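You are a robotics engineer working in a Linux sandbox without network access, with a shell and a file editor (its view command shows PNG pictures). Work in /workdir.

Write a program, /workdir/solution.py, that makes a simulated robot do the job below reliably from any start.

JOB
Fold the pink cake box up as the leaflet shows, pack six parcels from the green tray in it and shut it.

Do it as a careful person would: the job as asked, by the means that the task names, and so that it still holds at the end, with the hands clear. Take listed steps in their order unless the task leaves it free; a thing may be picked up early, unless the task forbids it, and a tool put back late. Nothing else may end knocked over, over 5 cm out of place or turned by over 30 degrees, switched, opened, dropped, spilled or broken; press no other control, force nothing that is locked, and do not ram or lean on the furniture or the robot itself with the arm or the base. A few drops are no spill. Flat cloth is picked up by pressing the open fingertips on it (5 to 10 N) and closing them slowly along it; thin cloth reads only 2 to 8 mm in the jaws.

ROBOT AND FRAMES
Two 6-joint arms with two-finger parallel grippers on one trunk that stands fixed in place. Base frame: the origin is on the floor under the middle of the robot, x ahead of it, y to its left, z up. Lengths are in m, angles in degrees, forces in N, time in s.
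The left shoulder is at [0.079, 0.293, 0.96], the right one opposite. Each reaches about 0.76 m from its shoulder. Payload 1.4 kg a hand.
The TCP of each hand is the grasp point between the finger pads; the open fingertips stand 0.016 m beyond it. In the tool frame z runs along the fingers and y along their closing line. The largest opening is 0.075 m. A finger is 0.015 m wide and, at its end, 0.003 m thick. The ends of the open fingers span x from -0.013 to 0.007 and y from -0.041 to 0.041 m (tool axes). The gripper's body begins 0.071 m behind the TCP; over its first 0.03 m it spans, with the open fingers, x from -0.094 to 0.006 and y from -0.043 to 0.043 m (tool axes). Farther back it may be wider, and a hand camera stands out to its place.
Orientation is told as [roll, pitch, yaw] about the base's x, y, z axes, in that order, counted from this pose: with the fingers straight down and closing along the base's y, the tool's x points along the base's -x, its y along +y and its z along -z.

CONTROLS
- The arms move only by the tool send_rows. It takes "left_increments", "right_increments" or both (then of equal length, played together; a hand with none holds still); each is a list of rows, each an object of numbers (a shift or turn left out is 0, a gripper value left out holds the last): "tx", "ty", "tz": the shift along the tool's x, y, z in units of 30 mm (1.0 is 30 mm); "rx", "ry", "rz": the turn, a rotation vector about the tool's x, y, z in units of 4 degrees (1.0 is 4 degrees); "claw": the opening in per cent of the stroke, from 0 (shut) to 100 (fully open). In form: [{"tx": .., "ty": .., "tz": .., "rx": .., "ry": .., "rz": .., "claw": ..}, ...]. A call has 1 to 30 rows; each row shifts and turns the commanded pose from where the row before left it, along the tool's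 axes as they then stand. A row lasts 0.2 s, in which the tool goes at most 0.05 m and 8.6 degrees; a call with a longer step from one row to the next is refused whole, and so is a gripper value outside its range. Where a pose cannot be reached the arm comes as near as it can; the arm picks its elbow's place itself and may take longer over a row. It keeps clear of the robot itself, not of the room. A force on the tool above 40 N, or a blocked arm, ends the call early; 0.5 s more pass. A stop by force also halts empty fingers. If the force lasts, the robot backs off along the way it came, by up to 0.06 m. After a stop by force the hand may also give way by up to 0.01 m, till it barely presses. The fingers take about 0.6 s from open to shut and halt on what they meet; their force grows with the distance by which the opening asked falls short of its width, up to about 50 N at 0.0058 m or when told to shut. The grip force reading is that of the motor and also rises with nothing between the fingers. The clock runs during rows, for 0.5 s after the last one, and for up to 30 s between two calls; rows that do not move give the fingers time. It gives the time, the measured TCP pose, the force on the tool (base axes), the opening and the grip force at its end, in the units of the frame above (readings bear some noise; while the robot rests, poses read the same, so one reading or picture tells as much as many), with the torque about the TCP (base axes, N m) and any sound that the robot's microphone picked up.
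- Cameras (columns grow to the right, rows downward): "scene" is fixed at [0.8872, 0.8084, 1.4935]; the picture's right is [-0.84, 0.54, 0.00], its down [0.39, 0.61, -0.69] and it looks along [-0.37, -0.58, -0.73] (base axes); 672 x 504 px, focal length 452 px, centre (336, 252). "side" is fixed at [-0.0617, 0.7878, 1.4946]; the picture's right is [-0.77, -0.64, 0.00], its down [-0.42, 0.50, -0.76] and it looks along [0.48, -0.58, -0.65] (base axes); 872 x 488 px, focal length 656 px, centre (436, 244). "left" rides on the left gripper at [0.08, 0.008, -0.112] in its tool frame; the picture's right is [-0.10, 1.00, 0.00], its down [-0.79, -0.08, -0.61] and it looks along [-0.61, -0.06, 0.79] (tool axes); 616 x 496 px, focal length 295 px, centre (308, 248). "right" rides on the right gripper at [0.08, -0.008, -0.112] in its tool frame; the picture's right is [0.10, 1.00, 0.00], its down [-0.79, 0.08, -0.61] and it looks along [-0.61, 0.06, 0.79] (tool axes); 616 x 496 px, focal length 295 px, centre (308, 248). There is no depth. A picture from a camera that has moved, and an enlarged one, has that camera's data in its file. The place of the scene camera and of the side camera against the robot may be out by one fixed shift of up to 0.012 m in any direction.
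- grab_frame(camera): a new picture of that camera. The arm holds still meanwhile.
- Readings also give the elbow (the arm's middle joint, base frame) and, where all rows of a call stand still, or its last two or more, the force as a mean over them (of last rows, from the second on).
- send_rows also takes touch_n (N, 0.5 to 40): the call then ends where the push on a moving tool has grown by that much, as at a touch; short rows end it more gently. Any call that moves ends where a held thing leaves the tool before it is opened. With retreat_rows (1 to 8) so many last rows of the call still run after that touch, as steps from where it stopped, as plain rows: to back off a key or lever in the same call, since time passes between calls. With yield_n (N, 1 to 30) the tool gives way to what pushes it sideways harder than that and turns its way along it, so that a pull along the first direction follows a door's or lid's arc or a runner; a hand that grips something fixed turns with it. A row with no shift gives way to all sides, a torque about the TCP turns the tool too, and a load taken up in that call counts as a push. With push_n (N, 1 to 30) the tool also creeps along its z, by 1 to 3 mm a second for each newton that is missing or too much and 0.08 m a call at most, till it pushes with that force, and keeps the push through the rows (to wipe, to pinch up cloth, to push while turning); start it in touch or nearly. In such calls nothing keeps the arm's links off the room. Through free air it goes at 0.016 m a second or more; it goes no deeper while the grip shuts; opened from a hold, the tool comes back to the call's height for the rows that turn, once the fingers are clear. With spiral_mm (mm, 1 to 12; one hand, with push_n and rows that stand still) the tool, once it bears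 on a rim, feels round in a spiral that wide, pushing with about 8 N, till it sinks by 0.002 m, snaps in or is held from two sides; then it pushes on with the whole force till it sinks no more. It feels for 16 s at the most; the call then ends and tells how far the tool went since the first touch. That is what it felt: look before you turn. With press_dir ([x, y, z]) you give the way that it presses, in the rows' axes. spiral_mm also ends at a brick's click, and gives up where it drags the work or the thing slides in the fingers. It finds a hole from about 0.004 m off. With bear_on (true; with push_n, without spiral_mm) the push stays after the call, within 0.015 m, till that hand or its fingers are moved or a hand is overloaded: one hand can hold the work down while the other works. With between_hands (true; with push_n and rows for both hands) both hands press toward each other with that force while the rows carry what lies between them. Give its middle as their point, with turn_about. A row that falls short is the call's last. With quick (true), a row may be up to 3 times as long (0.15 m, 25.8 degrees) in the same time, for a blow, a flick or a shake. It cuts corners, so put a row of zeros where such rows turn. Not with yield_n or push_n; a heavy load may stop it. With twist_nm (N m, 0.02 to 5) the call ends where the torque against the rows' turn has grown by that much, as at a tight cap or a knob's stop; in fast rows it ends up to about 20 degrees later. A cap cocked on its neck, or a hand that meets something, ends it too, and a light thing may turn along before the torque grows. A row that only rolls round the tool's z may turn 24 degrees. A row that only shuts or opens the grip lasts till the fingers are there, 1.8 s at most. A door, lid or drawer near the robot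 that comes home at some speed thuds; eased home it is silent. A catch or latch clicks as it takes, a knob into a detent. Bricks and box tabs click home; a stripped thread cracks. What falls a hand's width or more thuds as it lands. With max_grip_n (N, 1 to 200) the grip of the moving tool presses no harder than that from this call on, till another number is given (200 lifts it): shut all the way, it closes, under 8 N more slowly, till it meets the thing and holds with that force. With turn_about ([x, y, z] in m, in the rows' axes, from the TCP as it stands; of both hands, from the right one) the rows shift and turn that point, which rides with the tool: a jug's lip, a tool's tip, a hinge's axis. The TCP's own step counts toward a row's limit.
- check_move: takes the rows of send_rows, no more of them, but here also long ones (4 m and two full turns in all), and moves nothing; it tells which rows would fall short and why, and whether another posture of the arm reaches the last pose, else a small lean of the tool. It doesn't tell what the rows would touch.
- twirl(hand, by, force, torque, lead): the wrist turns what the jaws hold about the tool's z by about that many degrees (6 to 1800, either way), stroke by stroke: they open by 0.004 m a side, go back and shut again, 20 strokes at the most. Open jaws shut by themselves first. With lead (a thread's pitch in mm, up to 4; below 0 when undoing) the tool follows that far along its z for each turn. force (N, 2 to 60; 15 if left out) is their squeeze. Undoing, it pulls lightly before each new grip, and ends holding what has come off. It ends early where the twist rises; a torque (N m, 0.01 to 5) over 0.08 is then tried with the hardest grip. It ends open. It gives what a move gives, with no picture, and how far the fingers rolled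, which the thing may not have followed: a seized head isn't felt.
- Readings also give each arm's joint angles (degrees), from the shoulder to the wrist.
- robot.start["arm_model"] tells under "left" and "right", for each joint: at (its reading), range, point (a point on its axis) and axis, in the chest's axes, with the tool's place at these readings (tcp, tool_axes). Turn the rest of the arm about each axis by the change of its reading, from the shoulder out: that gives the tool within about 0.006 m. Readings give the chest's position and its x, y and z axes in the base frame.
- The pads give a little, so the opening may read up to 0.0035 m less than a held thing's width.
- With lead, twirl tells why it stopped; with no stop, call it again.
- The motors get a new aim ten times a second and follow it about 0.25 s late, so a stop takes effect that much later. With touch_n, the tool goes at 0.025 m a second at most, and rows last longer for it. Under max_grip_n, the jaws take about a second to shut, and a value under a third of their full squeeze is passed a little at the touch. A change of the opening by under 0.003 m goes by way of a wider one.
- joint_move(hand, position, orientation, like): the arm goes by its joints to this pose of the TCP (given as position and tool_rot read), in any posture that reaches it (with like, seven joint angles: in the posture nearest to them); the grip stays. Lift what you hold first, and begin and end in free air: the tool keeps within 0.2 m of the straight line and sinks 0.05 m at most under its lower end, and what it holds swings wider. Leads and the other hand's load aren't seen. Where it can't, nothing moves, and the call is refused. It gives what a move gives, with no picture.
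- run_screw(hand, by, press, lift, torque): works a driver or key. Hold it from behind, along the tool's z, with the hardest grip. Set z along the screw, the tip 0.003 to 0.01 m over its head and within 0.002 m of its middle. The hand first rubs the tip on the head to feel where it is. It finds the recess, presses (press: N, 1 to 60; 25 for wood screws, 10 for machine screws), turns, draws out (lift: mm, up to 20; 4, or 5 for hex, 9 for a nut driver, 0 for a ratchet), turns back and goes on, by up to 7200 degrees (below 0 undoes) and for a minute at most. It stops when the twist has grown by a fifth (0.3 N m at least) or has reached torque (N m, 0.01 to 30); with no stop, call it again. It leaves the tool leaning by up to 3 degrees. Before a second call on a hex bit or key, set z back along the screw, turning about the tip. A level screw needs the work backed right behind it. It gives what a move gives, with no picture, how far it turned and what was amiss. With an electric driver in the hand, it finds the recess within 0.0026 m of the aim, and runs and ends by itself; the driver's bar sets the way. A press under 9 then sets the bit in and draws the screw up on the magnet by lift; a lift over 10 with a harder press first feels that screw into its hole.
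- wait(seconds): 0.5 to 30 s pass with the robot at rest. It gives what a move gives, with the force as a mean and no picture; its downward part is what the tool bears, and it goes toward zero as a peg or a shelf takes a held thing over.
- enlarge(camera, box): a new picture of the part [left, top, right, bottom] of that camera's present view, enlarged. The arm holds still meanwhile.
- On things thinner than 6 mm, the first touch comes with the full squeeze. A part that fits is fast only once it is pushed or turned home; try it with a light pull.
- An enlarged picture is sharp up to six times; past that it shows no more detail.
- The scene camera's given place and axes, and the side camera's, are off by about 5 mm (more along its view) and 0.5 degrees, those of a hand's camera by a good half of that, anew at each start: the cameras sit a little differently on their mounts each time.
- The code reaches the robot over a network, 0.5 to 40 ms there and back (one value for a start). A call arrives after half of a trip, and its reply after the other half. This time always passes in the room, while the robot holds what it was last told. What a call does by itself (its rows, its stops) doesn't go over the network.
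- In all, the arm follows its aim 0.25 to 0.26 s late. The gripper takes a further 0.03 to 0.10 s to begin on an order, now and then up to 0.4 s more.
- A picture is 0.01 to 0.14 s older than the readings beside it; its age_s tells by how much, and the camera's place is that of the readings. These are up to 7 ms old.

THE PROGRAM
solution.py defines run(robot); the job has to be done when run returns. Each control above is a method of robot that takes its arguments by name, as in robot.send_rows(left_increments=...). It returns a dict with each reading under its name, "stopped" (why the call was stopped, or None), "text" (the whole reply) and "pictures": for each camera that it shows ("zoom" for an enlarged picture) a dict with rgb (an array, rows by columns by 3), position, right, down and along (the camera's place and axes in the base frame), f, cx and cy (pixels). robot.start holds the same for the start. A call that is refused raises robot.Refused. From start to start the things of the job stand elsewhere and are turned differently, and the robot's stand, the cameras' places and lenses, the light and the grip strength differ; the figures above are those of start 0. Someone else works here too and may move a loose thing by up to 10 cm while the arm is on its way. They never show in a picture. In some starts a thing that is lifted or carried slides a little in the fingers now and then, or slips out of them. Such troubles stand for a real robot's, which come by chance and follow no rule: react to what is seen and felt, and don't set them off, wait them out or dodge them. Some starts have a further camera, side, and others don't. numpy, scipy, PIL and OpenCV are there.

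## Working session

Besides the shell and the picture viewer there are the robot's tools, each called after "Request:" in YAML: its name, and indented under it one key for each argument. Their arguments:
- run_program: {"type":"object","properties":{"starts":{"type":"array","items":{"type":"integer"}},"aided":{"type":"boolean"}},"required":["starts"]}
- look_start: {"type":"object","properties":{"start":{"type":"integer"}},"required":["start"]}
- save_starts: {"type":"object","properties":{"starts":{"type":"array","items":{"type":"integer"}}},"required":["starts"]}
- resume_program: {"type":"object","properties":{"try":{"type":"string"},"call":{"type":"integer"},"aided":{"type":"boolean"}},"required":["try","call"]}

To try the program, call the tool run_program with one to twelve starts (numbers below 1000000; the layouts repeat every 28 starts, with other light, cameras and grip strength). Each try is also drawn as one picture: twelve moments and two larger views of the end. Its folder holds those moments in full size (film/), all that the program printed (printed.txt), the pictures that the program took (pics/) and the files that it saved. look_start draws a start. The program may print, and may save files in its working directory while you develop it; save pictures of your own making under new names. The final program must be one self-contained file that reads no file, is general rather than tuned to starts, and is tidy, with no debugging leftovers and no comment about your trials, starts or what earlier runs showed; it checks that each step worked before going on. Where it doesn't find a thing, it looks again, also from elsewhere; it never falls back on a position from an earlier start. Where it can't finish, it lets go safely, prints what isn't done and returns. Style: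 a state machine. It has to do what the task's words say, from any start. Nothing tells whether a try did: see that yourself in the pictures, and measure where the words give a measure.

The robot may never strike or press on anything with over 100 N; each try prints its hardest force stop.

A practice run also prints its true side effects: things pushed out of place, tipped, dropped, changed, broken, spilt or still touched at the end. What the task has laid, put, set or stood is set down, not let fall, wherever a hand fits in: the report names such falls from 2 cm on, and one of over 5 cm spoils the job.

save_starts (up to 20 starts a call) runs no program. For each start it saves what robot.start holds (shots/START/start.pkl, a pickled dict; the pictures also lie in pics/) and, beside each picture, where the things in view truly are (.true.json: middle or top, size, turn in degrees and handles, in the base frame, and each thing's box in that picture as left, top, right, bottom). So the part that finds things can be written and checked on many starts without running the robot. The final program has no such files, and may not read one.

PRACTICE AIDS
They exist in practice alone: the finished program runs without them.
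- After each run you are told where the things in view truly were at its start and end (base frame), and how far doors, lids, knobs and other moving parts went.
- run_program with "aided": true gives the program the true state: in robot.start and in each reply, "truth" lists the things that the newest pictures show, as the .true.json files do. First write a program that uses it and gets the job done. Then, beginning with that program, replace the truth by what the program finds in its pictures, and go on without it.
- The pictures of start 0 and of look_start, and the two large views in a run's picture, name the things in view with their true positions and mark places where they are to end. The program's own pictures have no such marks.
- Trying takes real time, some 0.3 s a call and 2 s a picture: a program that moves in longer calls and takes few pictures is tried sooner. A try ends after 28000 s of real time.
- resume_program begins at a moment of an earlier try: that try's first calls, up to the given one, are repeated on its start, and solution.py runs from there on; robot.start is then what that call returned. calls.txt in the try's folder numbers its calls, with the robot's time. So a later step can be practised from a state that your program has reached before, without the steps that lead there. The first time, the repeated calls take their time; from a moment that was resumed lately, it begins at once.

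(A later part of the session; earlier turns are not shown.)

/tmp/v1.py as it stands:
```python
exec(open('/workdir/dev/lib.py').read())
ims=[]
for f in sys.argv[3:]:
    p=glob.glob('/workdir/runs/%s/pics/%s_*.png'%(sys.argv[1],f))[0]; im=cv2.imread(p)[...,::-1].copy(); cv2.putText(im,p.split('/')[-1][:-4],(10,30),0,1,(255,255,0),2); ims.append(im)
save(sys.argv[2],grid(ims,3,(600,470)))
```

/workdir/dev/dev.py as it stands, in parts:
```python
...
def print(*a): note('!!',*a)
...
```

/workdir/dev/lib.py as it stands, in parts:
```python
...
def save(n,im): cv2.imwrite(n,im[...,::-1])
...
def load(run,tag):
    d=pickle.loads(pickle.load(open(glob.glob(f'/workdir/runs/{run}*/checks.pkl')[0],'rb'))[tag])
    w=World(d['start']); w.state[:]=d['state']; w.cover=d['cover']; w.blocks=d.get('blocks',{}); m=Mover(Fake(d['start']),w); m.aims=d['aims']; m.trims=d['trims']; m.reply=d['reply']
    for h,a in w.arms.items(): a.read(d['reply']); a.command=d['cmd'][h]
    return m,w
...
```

View /workdir/runs/083_start220/film.png

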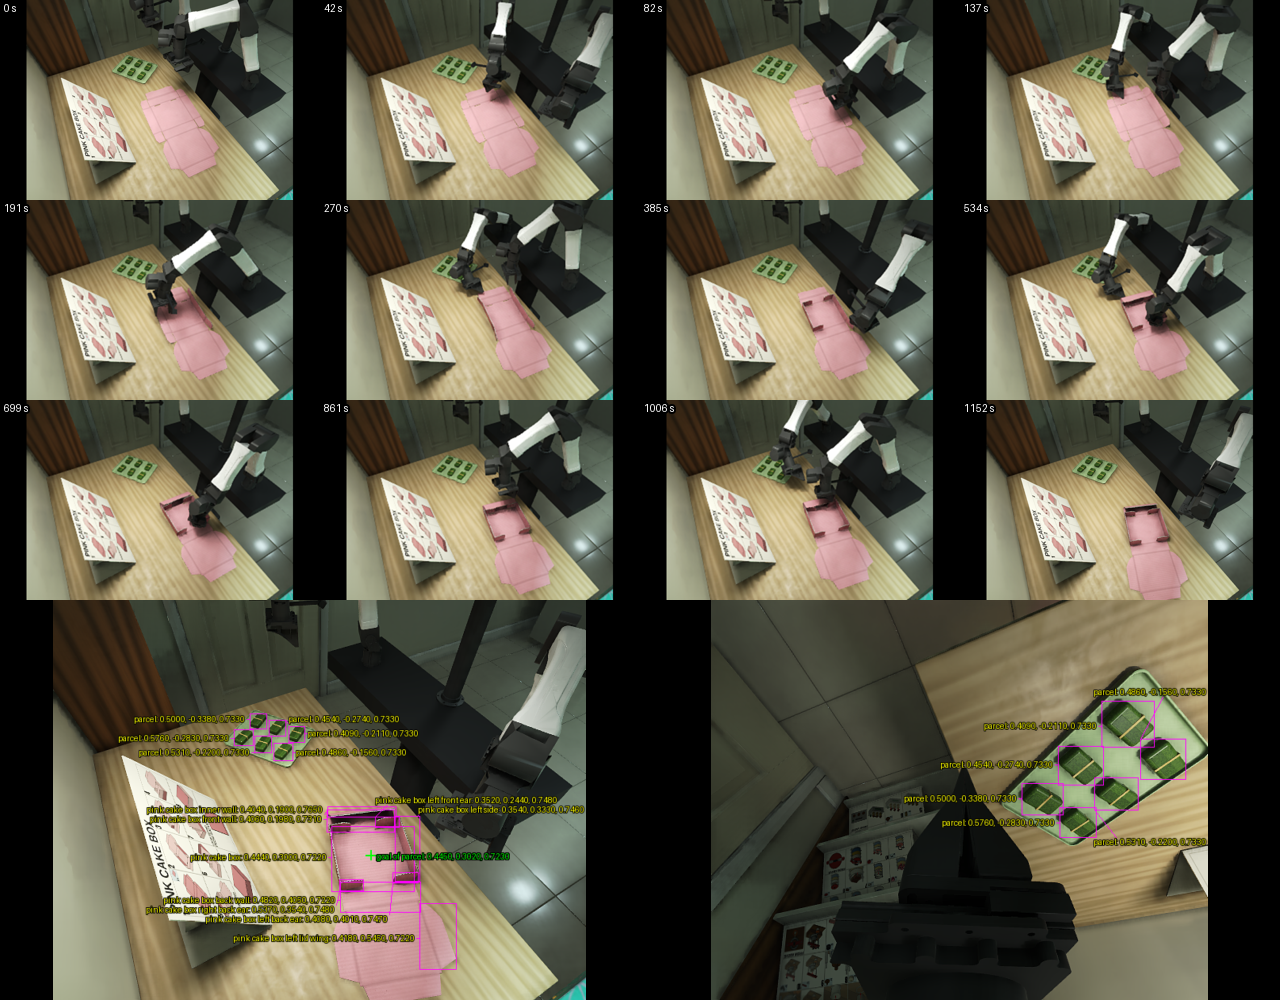

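View /workdir/runs/083_start209/film.png

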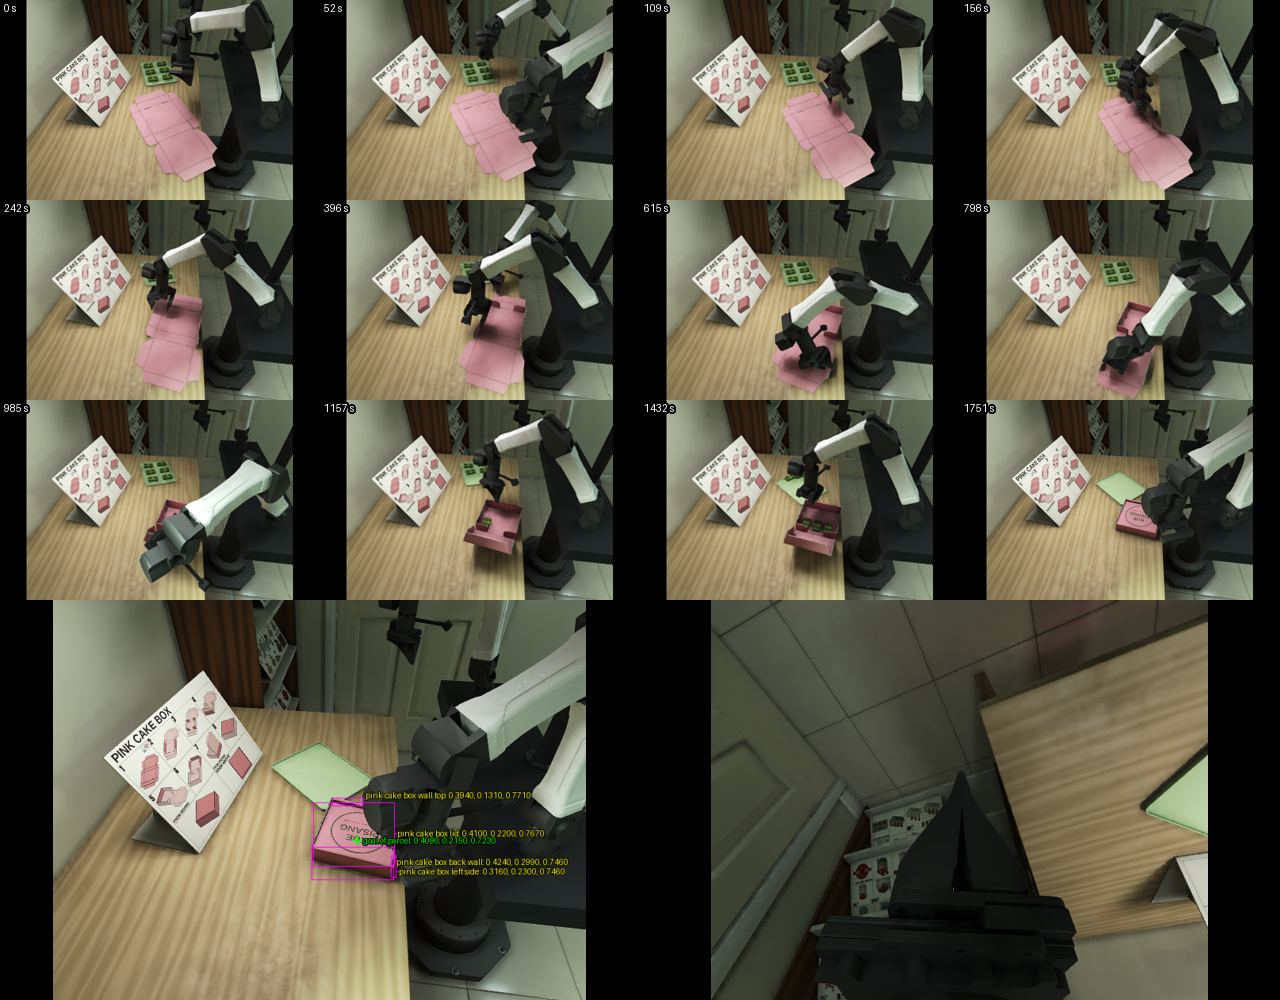

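```bash
cd /workdir; awk '$2>1130 && $2<1460' runs/083_start209/calls.txt | awk '{printf "%s:%s:%s ", $1,$2,substr($4,1,6)}'; echo; python3 - <<'E'
import glob,json
for f in sorted(glob.glob('/workdir/runs/083_start209/pics/*.json'))[-60:]:
    j=json.load(open(f)); print(f.split('/')[-1], j.get('time'), [round(x,3) for x in j.get('position',[])] if 'position' in j else list(j.keys()))
E
cat src/9_parcels.py
```

```text
683:1130.7:send_r 684:1131.7:wait 685:1131.7:grab_f 686:1139.5:send_r 687:1140.3:send_r 688:1141.3:wait 689:1141.3:grab_f 690:1147.9:send_r 691:1152.9:send_r 692:1153.9:wait 693:1153.9:grab_f 694:1157.3:send_r 695:1158.3:wait 696:1158.3:grab_f 697:1161.5:send_r 698:1166.5:send_r 699:1167.5:wait 700:1167.5:grab_f 701:1170.2:send_r 702:1171.2:wait 703:1171.3:grab_f 704:1177.6:send_r 705:1180.7:send_r 706:1181.7:wait 707:1181.7:grab_f 708:1186.1:send_r 709:1189.5:send_r 710:1190.5:wait 711:1190.5:grab_f 712:1191.6:send_r 713:1192.5:send_r 714:1193.9:send_r 715:1199.4:send_r 716:1200.7:send_r 717:1202.5:send_r 718:1203.5:wait 719:1203.5:grab_f 720:1204.9:send_r 721:1206.3:send_r 722:1207.2:send_r 723:1208.9:send_r 724:1209.8:send_r 725:1211.3:send_r 726:1215.5:send_r 727:1221.1:send_r 728:1222.1:wait 729:1222.1:grab_f 730:1223.3:send_r 731:1224.2:send_r 732:1225.5:send_r 733:1227.8:send_r 734:1229.1:send_r 735:1231.1:send_r 736:1232.1:wait 737:1232.1:grab_f 738:1233.5:send_r 739:1234.5:send_r 740:1235.4:send_r 741:1236.9:send_r 742:1237.8:send_r 743:1239.1:send_r 744:1244.3:send_r 745:1247.2:send_r 746:1248.3:wait 747:1248.3:grab_f 748:1249.6:send_r 749:1251.1:send_r 750:1253.9:send_r 751:1257.5:send_r 752:1258.5:wait 753:1258.5:grab_f 754:1262.4:send_r 755:1263.4:wait 756:1263.4:grab_f 757:1266.2:send_r 758:1269.8:send_r 759:1270.8:wait 760:1270.8:grab_f 761:1278.2:send_r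 762:1278.9:send_r 763:1279.9:wait 764:1279.9:grab_f 765:1286.0:send_r 766:1290.9:send_r 767:1291.9:wait 768:1291.9:grab_f 769:1295.6:send_r 770:1296.6:wait 771:1296.6:grab_f 772:1300.0:send_r 773:1304.9:send_r 774:1305.9:wait 775:1305.9:grab_f 776:1308.4:send_r 777:1309.5:wait 778:1309.5:grab_f 779:1315.8:send_r 780:1318.9:send_r 781:1319.9:wait 782:1319.9:grab_f 783:1324.5:send_r 784:1327.8:send_r 785:1328.8:wait 786:1328.8:grab_f 787:1330.8:send_r 788:1331.8:wait 789:1331.8:grab_f 790:1333.3:send_r 791:1334.2:send_r 792:1335.1:send_r 793:1336.5:send_r 794:1338.6:send_r 795:1339.9:send_r 796:1341.7:send_r 797:1342.7:wait 798:1342.7:grab_f 799:1344.2:send_r 800:1345.1:send_r 801:1346.0:send_r 802:1348.0:send_r 803:1348.9:send_r 804:1350.3:send_r 805:1354.5:send_r 806:1360.1:send_r 807:1361.1:wait 808:1361.1:grab_f 809:1362.2:send_r 810:1363.2:send_r 811:1364.5:send_r 812:1366.8:send_r 813:1368.1:send_r 814:1370.1:send_r 815:1371.1:wait 816:1371.1:grab_f 817:1372.6:send_r 818:1373.5:send_r 819:1374.4:send_r 820:1375.9:send_r 821:1376.8:send_r 822:1378.2:send_r 823:1383.9:send_r 824:1388.3:send_r 825:1389.3:wait 826:1389.3:grab_f 827:1391.0:send_r 828:1392.0:wait 829:1392.0:grab_f 830:1393.5:send_r 831:1394.4:send_r 832:1395.8:send_r 833:1398.1:send_r 834:1399.4:send_r 835:1401.4:send_r 836:1402.4:wait 837:1402.4:grab_f 838:1403.8:send_r 839:1405.4:send_r 840:1406.3:send_r 841:1407.6:send_r 842:1411.7:send_r 843:1417.3:send_r 844:1418.3:wait 845:1418.3:grab_f 846:1419.5:send_r 847:1420.4:send_r 848:1421.8:send_r 849:1424.1:send_r 850:1425.4:send_r 851:1432.2:send_r 852:1433.8:send_r 853:1434.8:wait 854:1434.8:grab_f 855:1436.2:send_r 856:1437.2:send_r 857:1438.7:send_r 858:1439.6:send_r 859:1440.9:send_r 860:1444.0:send_r 861:1447.5:send_r 862:1448.5:wait 863:1448.6:grab_f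 864:1449.8:send_r 865:1450.8:send_r 866:1451.7:send_r 867:1453.0:send_r 868:1455.1:send_r 869:1456.5:send_r 870:1458.9:send_r 871:1459.9:wait 872:1459.9:grab_f 
639_left.json None [0.318, 0.608, 0.882]
650_left.json None [0.307, 0.536, 0.996]
651_zoom.json None [0.431, 0.821, 1.446]
661_left.json None [0.337, 0.271, 1.096]
662_zoom.json None [0.431, 0.821, 1.446]
666_right.json None [0.499, -0.199, 1.036]
670_right.json None [0.49, -0.113, 1.091]
674_left.json None [0.353, 0.159, 1.04]
677_left.json None [0.37, 0.221, 0.971]
681_right.json None [0.551, -0.19, 1.041]
685_right.json None [0.478, -0.139, 0.872]
693_right.json None [0.315, -0.035, 0.876]
702_left.json None [0.435, 0.124, 0.909]
711_left.json None [0.481, 0.327, 0.919]
721_right.json None [0.419, -0.188, 0.894]
735_left.json None [0.338, 0.271, 1.095]
738_left.json None [0.366, 0.221, 0.971]
742_right.json None [0.5, -0.2, 1.036]
746_right.json None [0.49, -0.113, 1.09]
750_left.json None [0.348, 0.161, 1.04]
754_left.json None [0.363, 0.223, 0.97]
758_right.json None [0.552, -0.191, 1.04]
761_right.json None [0.488, -0.116, 1.091]
765_left.json None [0.355, 0.159, 1.043]
769_right.json None [0.405, -0.103, 0.895]
777_right.json None [0.327, -0.022, 0.9]
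788_left.json None [0.43, 0.126, 0.909]
796_left.json None [0.385, 0.343, 0.918]
806_right.json None [0.446, -0.253, 0.892]
812_left.json None [0.338, 0.274, 1.094]
815_left.json None [0.37, 0.222, 0.972]
819_right.json None [0.504, -0.197, 1.033]
823_right.json None [0.496, -0.112, 1.086]
828_left.json None [0.353, 0.162, 1.041]
831_left.json None [0.366, 0.224, 0.971]
835_right.json None [0.556, -0.189, 1.036]
838_right.json None [0.493, -0.113, 1.086]
842_left.json None [0.36, 0.161, 1.044]
846_right.json None [0.438, -0.167, 0.892]
849_right.json None [0.421, -0.123, 0.899]
858_right.json None [0.333, -0.025, 0.905]
869_left.json None [0.435, 0.126, 0.909]
877_left.json None [0.434, 0.336, 0.918]
887_right.json None [0.533, -0.184, 0.867]
890_right.json None [0.503, -0.195, 0.862]
898_right.json None [0.321, -0.037, 0.874]
906_left.json None [0.437, 0.126, 0.909]
916_left.json None [0.437, 0.101, 0.925]
925_right.json None [0.528, -0.191, 0.871]
934_right.json None [0.321, -0.034, 0.875]
942_left.json None [0.438, 0.127, 0.908]
951_left.json None [0.334, 0.118, 0.919]
961_right.json None [0.489, -0.223, 0.892]
976_left.json None [0.337, 0.274, 1.095]
979_left.json None [0.368, 0.222, 0.971]
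983_right.json None [0.55, -0.192, 1.039]
987_right.json None [0.477, -0.118, 1.083]
991_left.json None [0.35, 0.162, 1.039]
994_left.json None [0.364, 0.224, 0.97]
998_right.json None [0.498, -0.201, 1.036]


# ---------------------------------------------------------------- the parcels
PADS = mm(0, 0, 9)
SPOTS = [mm(x, y, 0) for y in (41, -30) for x in (52, -52, 0)]
RELAY = mm(0, -150, 0)
PITCHES = -24, -12, 0, 12, 24, 36, 42, 46, 50
# How a hand has a parcel: its pitch, how far off the parcel's middle, whether the jaws span its length,
# and by how much more they are opened to take it.
Hold = namedtuple('Hold', 'hand pitch shift lengthwise leeway', defaults=(0, 0, False, 0.022))
Parcel = namedtuple('Parcel', 'place yaw')


def parcel_block(parcel):
    return parcel.place, about(UP, parcel.yaw), PARCEL / 2


def overlaps(place, parcel):
    return (np.abs((place - parcel.place) @ about(UP, parcel.yaw))[:2] < 0.8 * PARCEL[:2] - [0.006, 0]).all()


def over(pose, height):
    """A pose above another; a hand that reaches far out at a slant is drawn back as it rises."""
    lean = pose[1][:, 2] * [1, 1, 0]
    return pose[0] + height * (UP - 0.5 * lean * (np.linalg.norm(lean) > 0.62)), pose[1]


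def handiest_hold(world, parcel, hold, leeway):
    """The cost and the pose of the best way to have a parcel so, with the jaws open by a leeway; or None.

    The elbow has to stay bent, for a nearly straight arm does not follow. So far parcels need the utmost pitch,
    at which the grip is higher up, and the camera is let nearer to the table than elsewhere.
    """
    arm, yaw, utmost, motions = world.arms[hold.hand], parcel.yaw + 90 * hold.lengthwise, hold.pitch > 46, []
    for heading, roll in product((yaw, yaw + 180), np.array([0, 10, -10, 20, -20]) / (1 + hold.lengthwise) / (1 + utmost)):
        tool = about(UP, heading) @ about([1, 0, 0], roll) @ about([0, 1, 0], -hold.pitch) @ FINGERS_DOWN
        lift = 0.0015 + 0.0035 * utmost + 0.35 * jaws_for(hold, hold.leeway) * abs(ray(roll)[1])
        pose = parcel.place + np.r_[-hold.shift * ray(heading), lift] - tool @ PADS, tool
        motions.append((0.6 * abs(roll) * (1 + hold.lengthwise), [pose[0] + 0.0055 * utmost * UP, over(pose, 0.07)[0]], [tool] * 2, pose))
    while motions and (motion := handiest(world, hold.hand, motions, jaws_for(hold, leeway), 0.004, other=[])):
        slack = arm.reach(np.array(motion[1]), np.array(motion[2]))[1].min()
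        if slack > 15 or arm.solve(*motion[3], margin=np.array([2, 2, 30, 2, 2, 2])) is not None:
            return motion[0] + max(15 - slack, 0) + 0.1 * abs(hold.pitch), motion[3]
        motions = [other for other in motions if other is not motion]
    return None


def jaws_for(hold, leeway):
    return min(PARCEL[0 if hold.lengthwise else 1] + leeway, STROKE)


def plan_put(world, goal, hold, pivot=24):
    """The cost and the pose with which a held parcel is best set down, pivoting a little in the jaws; or None."""
    puts = [(put[0] + 0.5 * abs(change), put[1]) for change in range(-pivot, pivot + 1, 12)
            if (put := handiest_hold(world, goal, hold._replace(pitch=hold.pitch + change), 0.008))]
    return min(puts, key=lambda put: put[0], default=None)


def plan_hold(world, hand, parcel, goal_for, pivot):
    """The hold with which a hand can best take a parcel to its goal, or None."""
    for manner in ((0, False, 0.022), (0.018, False, 0.022), (0, False, 0.012),
                   *((shift, True, 0.012) for shift in (0, 0.009, 0.015, 0.02))):
        holds = [(take[0] + put[0], hold) for pitch in PITCHES for hold in [Hold(hand, pitch, *manner)]
                 if (take := handiest_hold(world, parcel, hold, hold.leeway)) and (put := plan_put(world, goal_for(hold), hold, pivot))]
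        if holds:
            return min(holds, key=lambda option: option[0])[1]
    return None


def parcel_near(view, place, within):
    """The parcel that a picture shows nearest to a place, or None."""
    found = [Parcel(np.r_[at[:2], place[2]], yaw) for at, yaw, _ in find_parcels(view, place, within)]
    return min((parcel for parcel in found if np.linalg.norm(parcel.place - place) < within),
               key=lambda parcel: np.linalg.norm(parcel.place - place), default=None)


def take_parcel(mover, parcel, hold):
    """Look at a parcel from above it, grip it and lift it. Returns the hold, which may be farther off the middle than planned."""
    world, hand, jaws = mover.world, hold.hand, jaws_for(hold, hold.leeway)
    pose, holds = handiest_hold(world, parcel, hold, hold.leeway)[1], [hold._replace(shift=hold.shift + more) for more in (0, 0.005, 0.01)]
    for _ in range(3):
        mover.travel(hand, over(pose, 0.055), jaws)
        mover.rest()
        above, parcel = pose, parcel_near(mover.view(hand), parcel.place, 0.045)
        takes = [(hold, take[1]) for hold in holds if parcel and (take := handiest_hold(world, parcel, hold, hold.leeway - 0.006))]
        if not takes:
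            raise Trouble('a parcel is not where it was')
        hold, pose = takes[0]
        if np.less(pose_gap(above, pose), (0.012, 15)).all():
            break
    else:
        raise Trouble('a parcel is not seen alike twice')
    mover.line(hand, [over(pose, 0.033)])
    mover.settle(hand, over(pose, 0.03), 0.0015, 2)
    mover.follow(hand, [over(pose, height) for height in (0.018, 0.008, 0, 0)])
    lift_parcel(mover, hand, pose)
    return hold


def lift_parcel(mover, hand, pose):
    mover.grip(hand, 0., max_grip_n=20)
    if not has_parcel(mover, hand) or mover.follow(hand, [over(pose, height) for height in (0.005, 0.02, 0.04, 0.065)], carrying=True):
        raise Trouble('a parcel was missed or slipped')


def has_parcel(mover, hand):
    return mover.arms[hand].opening > 0.012 and mover.squeeze(hand) > 4


def put_parcel(mover, goal, hold):
    put = plan_put(mover.world, goal, hold)
    if put is None:
        raise Trouble('there is no room to set the parcel down')
    mover.travel(hold.hand, over(put[1], 0.065))
    pose, = mover.confirm(hold.hand, put[1])
    lower_parcel(mover, hold.hand, pose, 0.0105)
    mover.follow(hold.hand, [over(pose, height) for height in (0.005, 0.02, 0.04, 0.065)])


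def lower_parcel(mover, hand, pose, leeway):
    if not has_parcel(mover, hand) or mover.follow(hand, [over(pose, height) for height in (0.05, 0.035, 0.028, 0.028)], carrying=True):
        raise Trouble('a parcel slipped')
    mover.settle(hand, over(pose, 0.028), 0.0015, 2)
    if not has_parcel(mover, hand):
        raise Trouble('a parcel slipped')
    mover.follow(hand, [over(pose, height) for height in (0.017, 0.008, 0.001, -0.002, -0.002)], carrying=True)
    mover.grip(hand, mover.arms[hand].opening + leeway, max_grip_n=200)


def stray_grips(place, axes, k):
    """The motions in which jaws can take a parcel by its top, across one of its axes."""
    for side, pitch, depth, shift in product((1, -1), range(-45, 46, 15), (0.012, 0.004), (0, 0.007, -0.007)):
        across = side * axes[:, k]
        down = about(across, pitch) @ unit(across * across[2] - UP)
        tool, top = np.column_stack([cross(across, down), across, down]), 1 / np.abs(down @ axes / (PARCEL / 2)).max()
        pose = place + tool @ ([shift, 0, min(depth - top, 0)] - PADS), tool
        cost = 0.15 * abs(pitch) - 12 * abs(down @ axes[:, 2]) + 1000 * (abs(shift) - depth)
        yield cost, [pose[0], backed(pose, 0.05)[0], over(pose, 0.065)[0]], [tool] * 3


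def stray_puts(place, axes, grip, spot):
    """The motions in which a parcel that is gripped so comes down nearly enough on its broad face to settle on it."""
    for lean, tool in stances(spread=(0, 20, 35, 50)):
        change = tool @ grip[1].T
        upward = np.abs((change @ axes)[2])
        pose = np.r_[spot[:2], TABLE + 0.004 + upward @ PARCEL / 2] + change @ (grip[0] - place), tool
        if upward[2] > 0.55:
            yield 0.1 * lean - 40 * upward[2], [pose[0], backed(pose, 0.05)[0], over(pose, 0.08)[0]], [tool] * 3


def plan_righting(world, hand, place, axes, spot):
    """For a parcel that leans or stands: the jaws' opening, where they grip it and where they let it go; or None."""
    for leeway, k in product((0.026, 0.013), (1, 2, 0)):
        jaws = min(PARCEL[k] + leeway, STROKE)
        if abs(axes[2, k]) < 0.7 and (take := handiest(world, hand, stray_grips(place, axes, k), jaws, 0.004, other=[])):
            grip = take[1][0], take[2][0]
            if put := handiest(world, hand, stray_puts(place, axes, grip, spot), PARCEL[k] + 0.02, other=[]):
                return jaws, grip, (put[1][0], put[2][0])
    return None


def right_parcel(mover, hand, jaws, take, put):
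    mover.travel(hand, backed(take, 0.05), jaws)
    mover.settle(hand, backed(take, 0.036), 0.0015, 2)
    mover.follow(hand, [backed(take, distance) for distance in (0.024, 0.012, 0, 0)])
    lift_parcel(mover, hand, take)
    mover.travel(hand, over(put, 0.08))
    lower_parcel(mover, hand, put, 0.02)
    mover.follow(hand, [backed(put, distance) for distance in (0.005, 0.015, 0.03, 0.05)])
```

```bash
cd /workdir; awk '$2>440 && $2<640' runs/083_start220/calls.txt | awk '{printf "%s:%s:%s ", $1,$2,substr($4,1,6)}'; echo; ls runs/083_start220/pics/*.png | xargs -n1 basename | tr '\n' ' '; cat runs/083_start220/pics/005_left.json
```

```text
240:441.3:send_r 241:442.4:wait 242:442.4:grab_f 243:442.5:enlarg 244:445.2:send_r 245:446.2:wait 246:446.3:grab_f 247:448.0:send_r 248:451.8:send_r 249:452.8:wait 250:452.8:grab_f 251:453.8:send_r 252:455.3:send_r 253:456.6:send_r 254:458.1:send_r 255:459.8:send_r 256:463.2:send_r 257:464.7:send_r 258:466.2:send_r 259:467.2:wait 260:467.2:grab_f 261:467.3:enlarg 262:471.3:send_r 263:472.3:wait 264:472.3:grab_f 265:474.1:send_r 266:475.5:send_r 267:476.5:wait 268:476.5:grab_f 269:477.6:send_r 270:478.6:send_r 271:481.7:send_r 272:483.0:send_r 273:484.3:send_r 274:485.4:send_r 275:487.4:send_r 276:489.8:send_r 277:490.8:wait 278:490.8:grab_f 279:491.8:send_r 280:492.7:send_r 281:494.2:send_r 282:495.9:send_r 283:497.2:send_r 284:498.3:send_r 285:499.6:send_r 286:501.1:send_r 287:502.2:send_r 288:503.3:send_r 289:505.4:send_r 290:506.1:joint_ 291:507.1:send_r 292:507.8:joint_ 293:509.1:send_r 294:510.6:send_r 295:514.7:send_r 296:519.3:send_r 297:520.3:wait 298:520.3:grab_f 299:520.5:enlarg 300:525.4:send_r 301:526.4:wait 302:526.5:grab_f 303:528.3:send_r 304:532.0:send_r 305:533.1:wait 306:533.1:grab_f 307:534.3:send_r 308:535.6:send_r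 309:536.8:send_r 310:537.9:send_r 311:539.8:send_r 312:543.5:send_r 313:544.5:wait 314:544.5:grab_f 315:545.5:send_r 316:547.0:send_r 317:548.5:send_r 318:549.9:send_r 319:551.1:send_r 320:552.1:send_r 321:553.0:send_r 322:554.0:send_r 323:554.9:send_r 324:556.2:joint_ 325:558.0:send_r 326:559.1:send_r 327:559.8:send_r 328:560.5:send_r 329:561.2:send_r 330:562.0:send_r 331:562.9:send_r 332:563.6:send_r 333:564.5:send_r 334:565.3:send_r 335:566.2:send_r 336:567.1:send_r 337:568.0:send_r 338:568.7:send_r 339:569.6:send_r 340:570.4:send_r 341:571.3:send_r 342:572.0:send_r 343:573.0:send_r 344:574.5:send_r 345:575.2:joint_ 346:579.8:send_r 347:580.7:send_r 348:581.8:wait 349:581.8:grab_f 350:582.1:enlarg 351:583.5:send_r 352:584.8:send_r 353:585.6:joint_ 354:589.6:send_r 355:590.6:wait 356:590.6:grab_f 357:590.8:enlarg 358:593.2:send_r 359:594.3:wait 360:594.3:grab_f 361:595.3:send_r 362:596.6:send_r 363:597.5:send_r 364:599.3:send_r 365:601.2:send_r 366:602.2:wait 367:602.2:grab_f 368:602.3:enlarg 369:607.2:send_r 370:608.2:wait 371:608.2:grab_f 372:610.1:send_r 373:610.8:joint_ 374:614.7:send_r 375:615.7:wait 376:615.7:grab_f 377:616.8:send_r 378:617.7:send_r 379:618.8:send_r 380:620.1:send_r 381:621.2:send_r 382:622.4:send_r 383:624.3:send_r 384:626.8:send_r 385:627.9:wait 386:627.9:grab_f 387:629.0:send_r 388:629.9:send_r 389:631.4:send_r 390:632.9:send_r 391:634.2:send_r 392:635.3:send_r 393:636.4:send_r 394:637.4:send_r 395:639.0:send_r 
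000_left.png 000_right.png 000_scene.png 000_side.png 005_left.png 008_left.png 012_left.png 016_left.png 021_right.png 025_right.png 029_right.png 032_right.png 036_right.png 041_left.png 047_left.png 051_left.png 062_left.png 063_zoom.png 067_left.png 078_left.png 079_zoom.png 083_left.png 095_left.png 096_zoom.png 101_right.png 106_left.png 121_left.png 122_zoom.png 125_left.png 132_left.png 135_left.png 146_left.png 147_zoom.png 150_left.png 163_left.png 164_zoom.png 169_right.png 173_left.png 187_left.png 188_zoom.png 194_right.png 197_left.png 209_left.png 215_right.png 218_left.png 229_left.png 234_right.png 237_left.png 249_left.png 254_right.png 257_left.png 269_left.png 272_left.png 282_left.png 283_zoom.png 286_left.png 290_right.png 301_right.png 302_zoom.png 305_left.png 309_right.png 320_left.png 341_left.png 342_zoom.png 345_left.png 349_right.png 358_left.png 394_left.png 395_zoom.png 401_left.png 402_zoom.png 406_left.png 413_left.png 414_zoom.png 417_left.png 422_right.png 433_left.png 470_left.png 473_left.png 474_zoom.png 477_left.png 485_left.png 486_zoom.png 490_left.png 494_right.png 503_left.png 541_left.png 545_left.png 549_left.png 550_zoom.png 553_left.png 560_left.png 561_zoom.png 564_left.png 568_right.png 578_left.png 616_left.png 617_zoom.png 624_left.png 625_zoom.png 628_left.png 635_left.png 636_zoom.png 639_left.png 644_right.png 654_left.png 691_left.png 696_left.png 697_zoom.png 700_left.png 707_left.png 708_zoom.png 711_left.png 715_right.png 725_left.png 764_left.png 765_zoom.png 771_left.png 772_zoom.png 775_left.png 780_left.png 785_left.png 786_zoom.png 789_left.png 796_left.png 797_zoom.png 800_left.png 805_right.png 815_left.png 852_left.png {"position": [0.3311, 0.2425, 1.0026], "right": [0.0931, 0.9956, 0.0079], "down": [0.7813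, -0.078, 0.6193], "along": [0.6172, -0.0515, -0.7851], "f": 294.8, "cx": 308.0, "cy": 248.0, "age_s": 0.024}
```

```bash
cd /workdir; python3 /tmp/v1.py 083_start220 /tmp/a.png 301 305 309 320 341 342 349 358 394 & python3 /tmp/v1.py 083_start209 /tmp/b.png 925 934 961 983 987 998 991 976 994; wait; ls runs/083_start209/pics/*.png | xargs -n1 basename | tr '\n' ' ' | tail -c 1200; grep -c grab runs/083_start209/calls.txt
```

```text
501_left.png 506_left.png 507_zoom.png 510_left.png 518_left.png 519_zoom.png 522_left.png 533_left.png 534_zoom.png 537_left.png 550_left.png 551_zoom.png 554_left.png 563_left.png 564_zoom.png 567_left.png 579_left.png 580_zoom.png 583_left.png 590_left.png 591_zoom.png 594_left.png 606_left.png 607_zoom.png 610_left.png 620_left.png 621_zoom.png 624_left.png 631_left.png 635_right.png 639_left.png 650_left.png 651_zoom.png 661_left.png 662_zoom.png 666_right.png 670_right.png 674_left.png 677_left.png 681_right.png 685_right.png 693_right.png 702_left.png 711_left.png 721_right.png 735_left.png 738_left.png 742_right.png 746_right.png 750_left.png 754_left.png 758_right.png 761_right.png 765_left.png 769_right.png 777_right.png 788_left.png 796_left.png 806_right.png 812_left.png 815_left.png 819_right.png 823_right.png 828_left.png 831_left.png 835_right.png 838_right.png 842_left.png 846_right.png 849_right.png 858_right.png 869_left.png 877_left.png 887_right.png 890_right.png 898_right.png 906_left.png 916_left.png 925_right.png 934_right.png 942_left.png 951_left.png 961_right.png 976_left.png 979_left.png 983_right.png 987_right.png 991_left.png 994_left.png 998_right.png 162
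```

View /tmp/a.png

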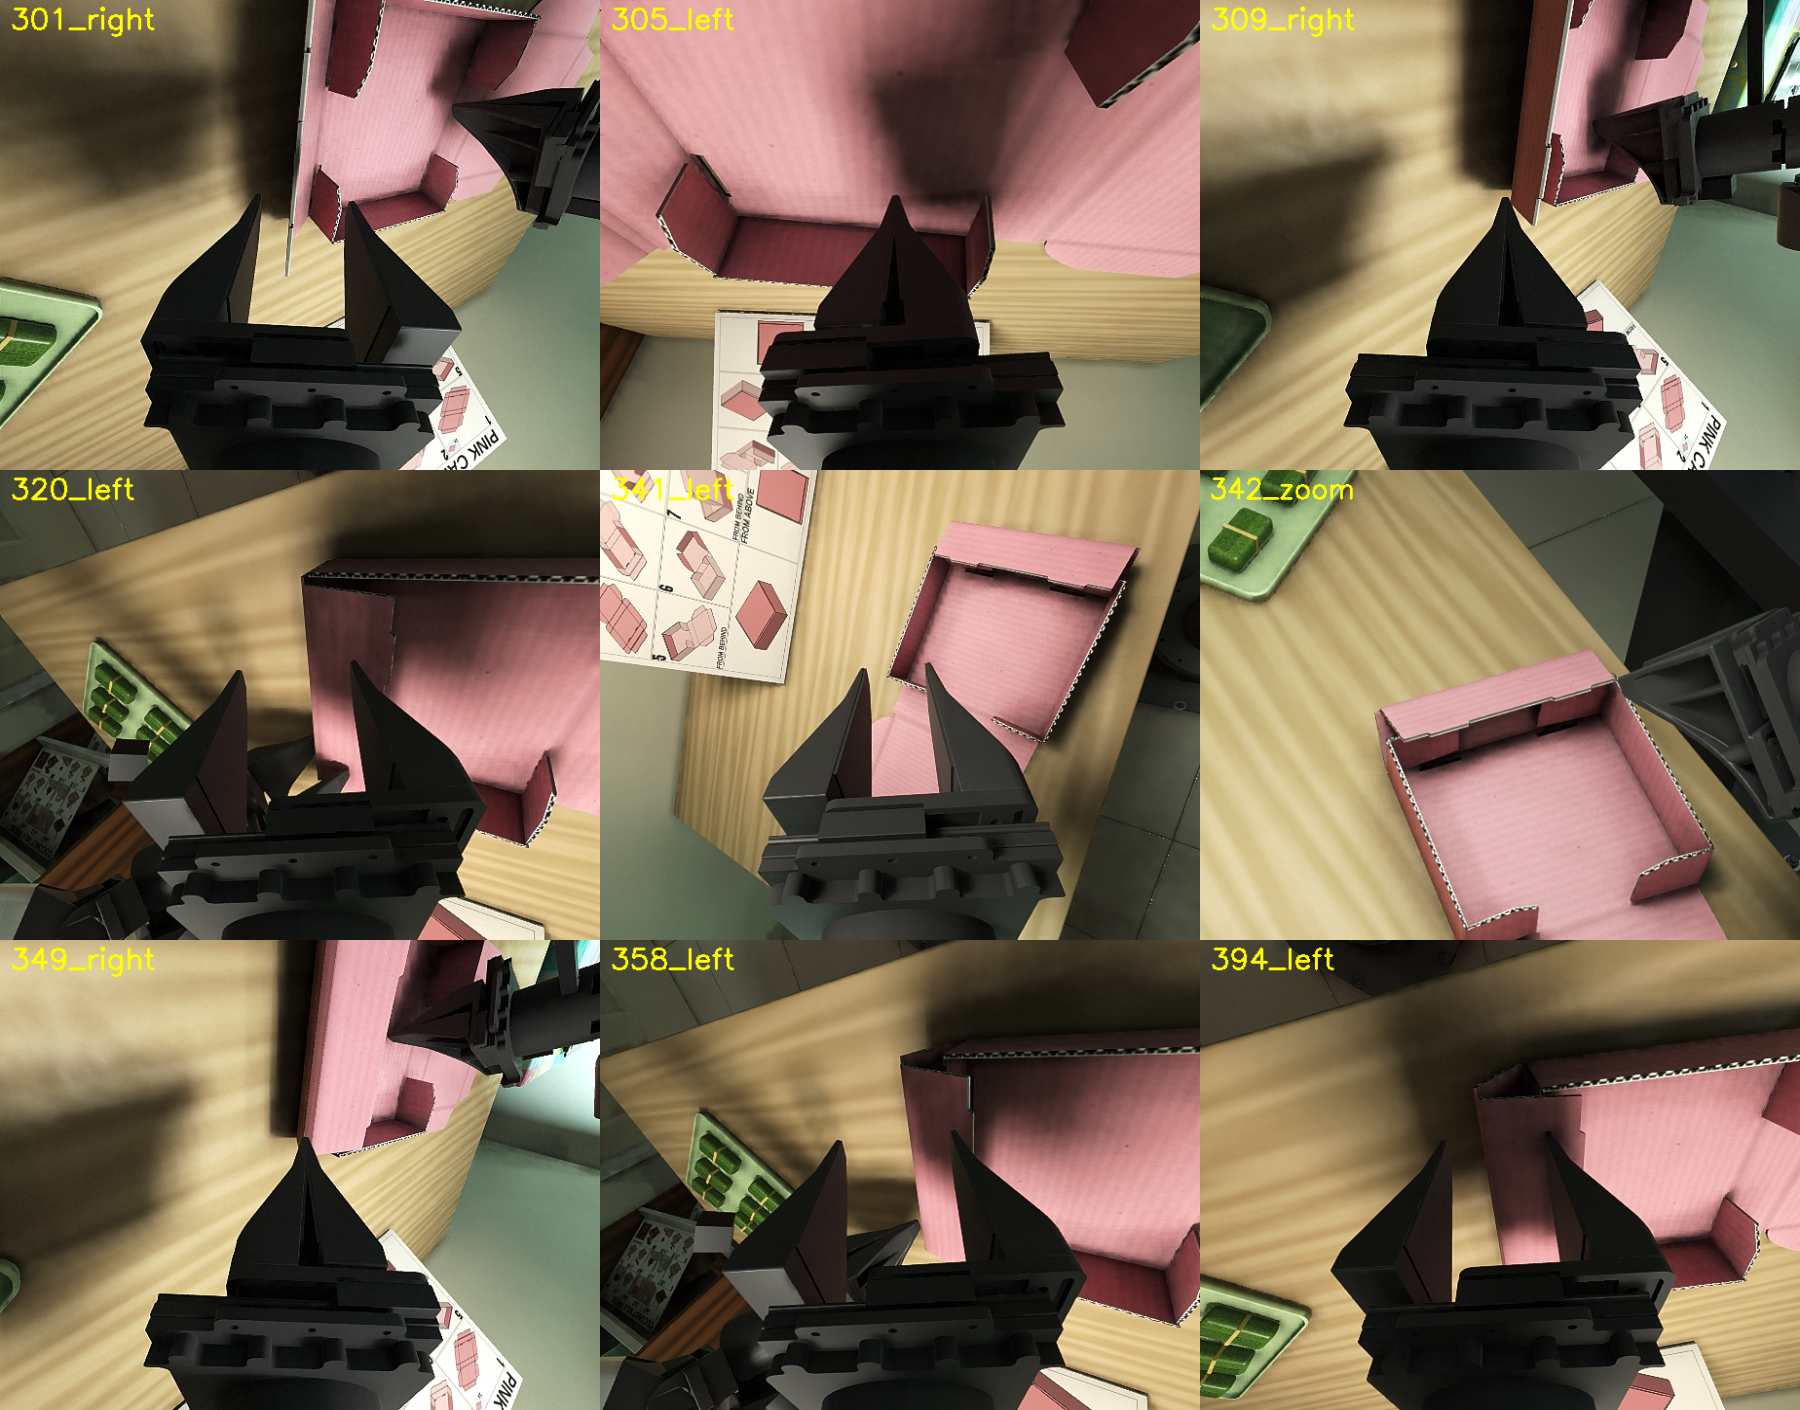

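View /tmp/b.png

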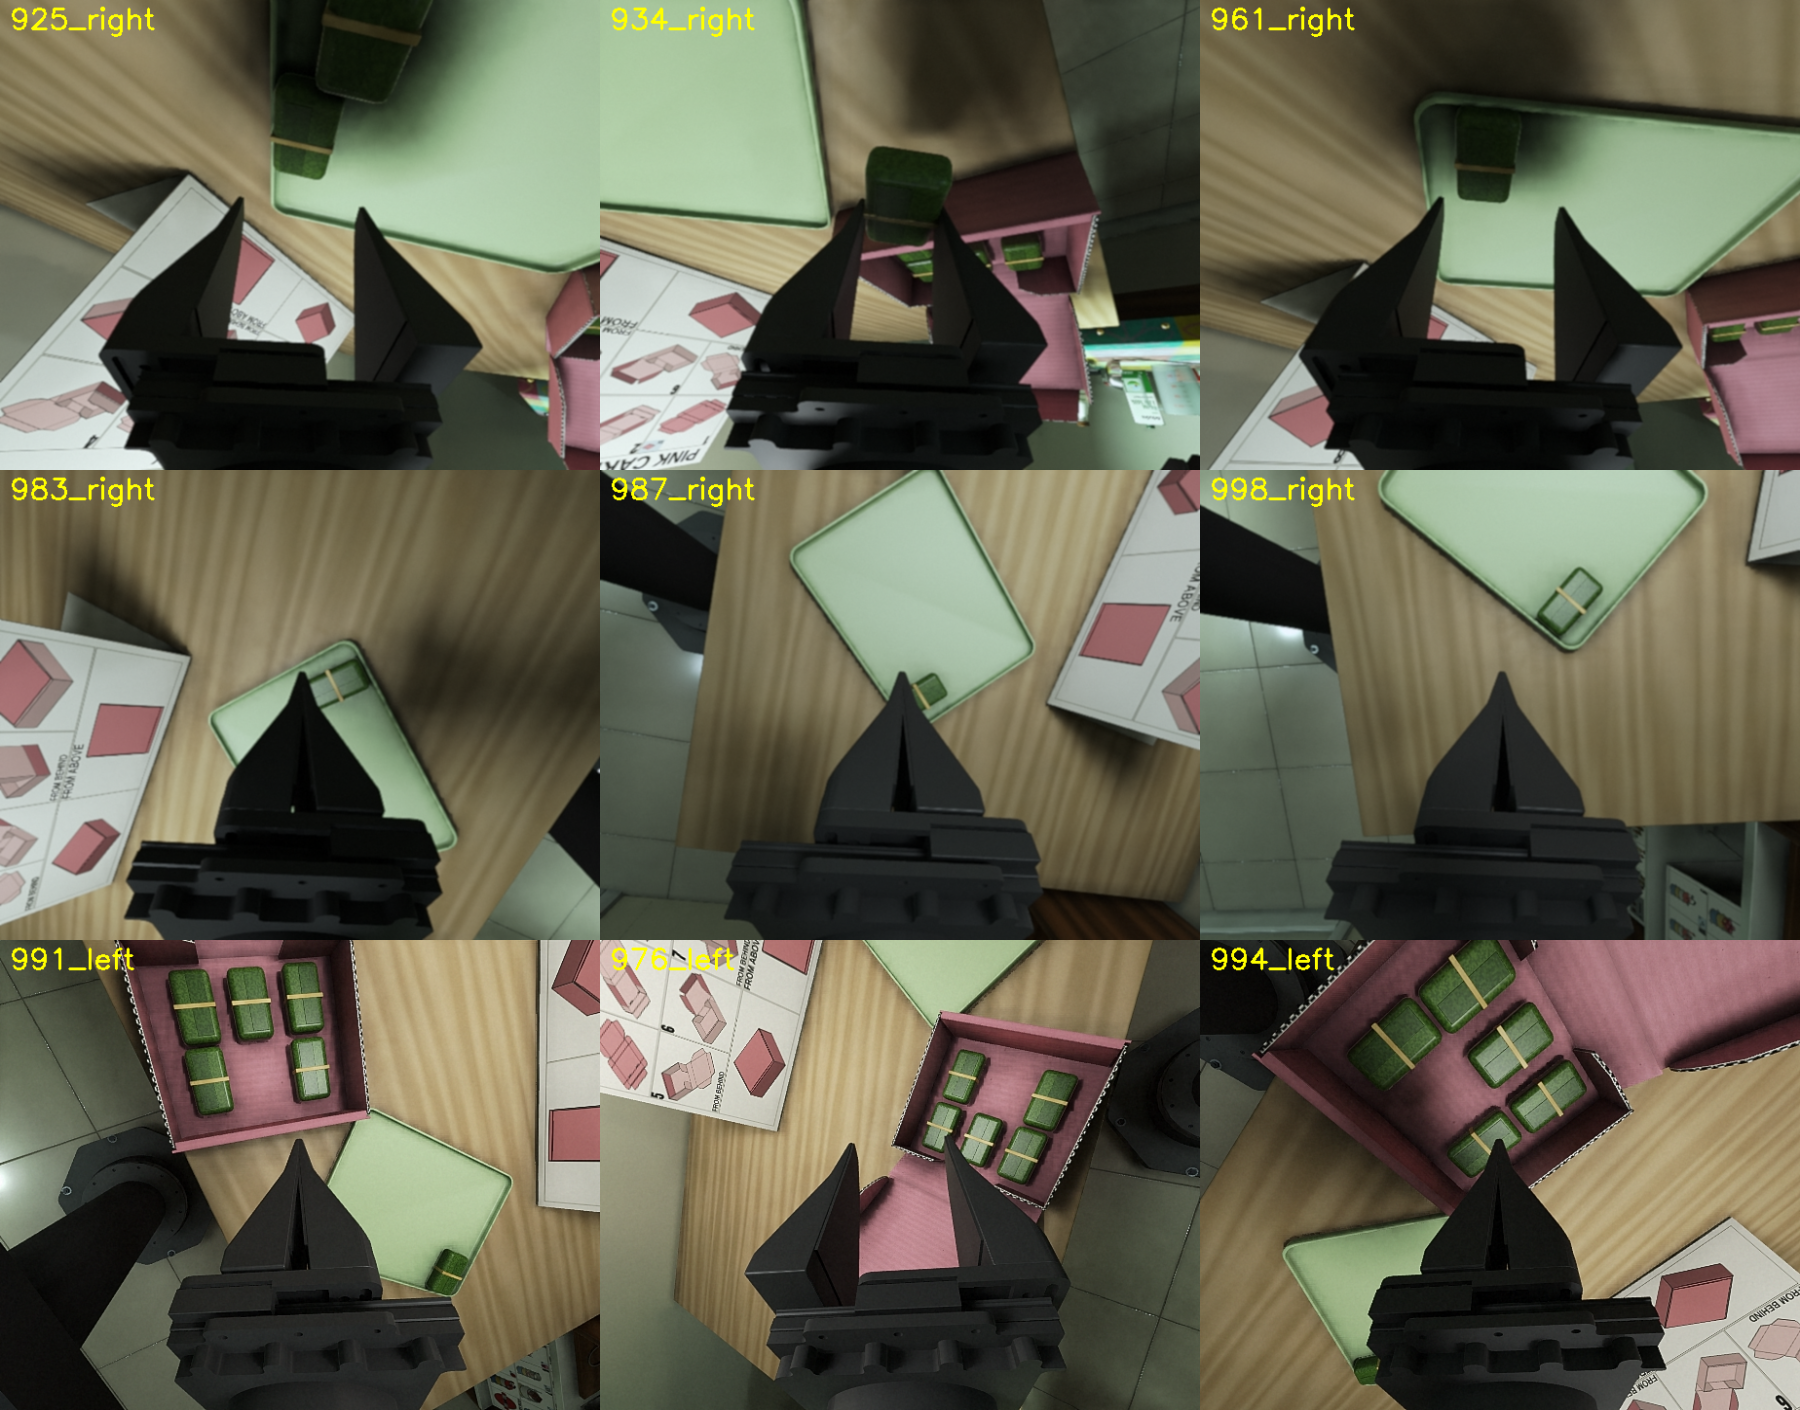

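```bash
cd /workdir; python3 /tmp/v1.py 083_start209 /tmp/b.png 681 685 693 721 735 742 746 769 777 806 812 819 823 846 849 858 887 890 & python3 /tmp/v1.py 083_start220 /tmp/a.png 395 401 402 406 413 414 417 422 433 470 473 474; wait; python3 -c "
from PIL import Image
i=Image.open('/tmp/b.png'); i.resize((i.width*2//3,i.height*2//3)).save('/tmp/b.png')"
```

```text
(no output)
```

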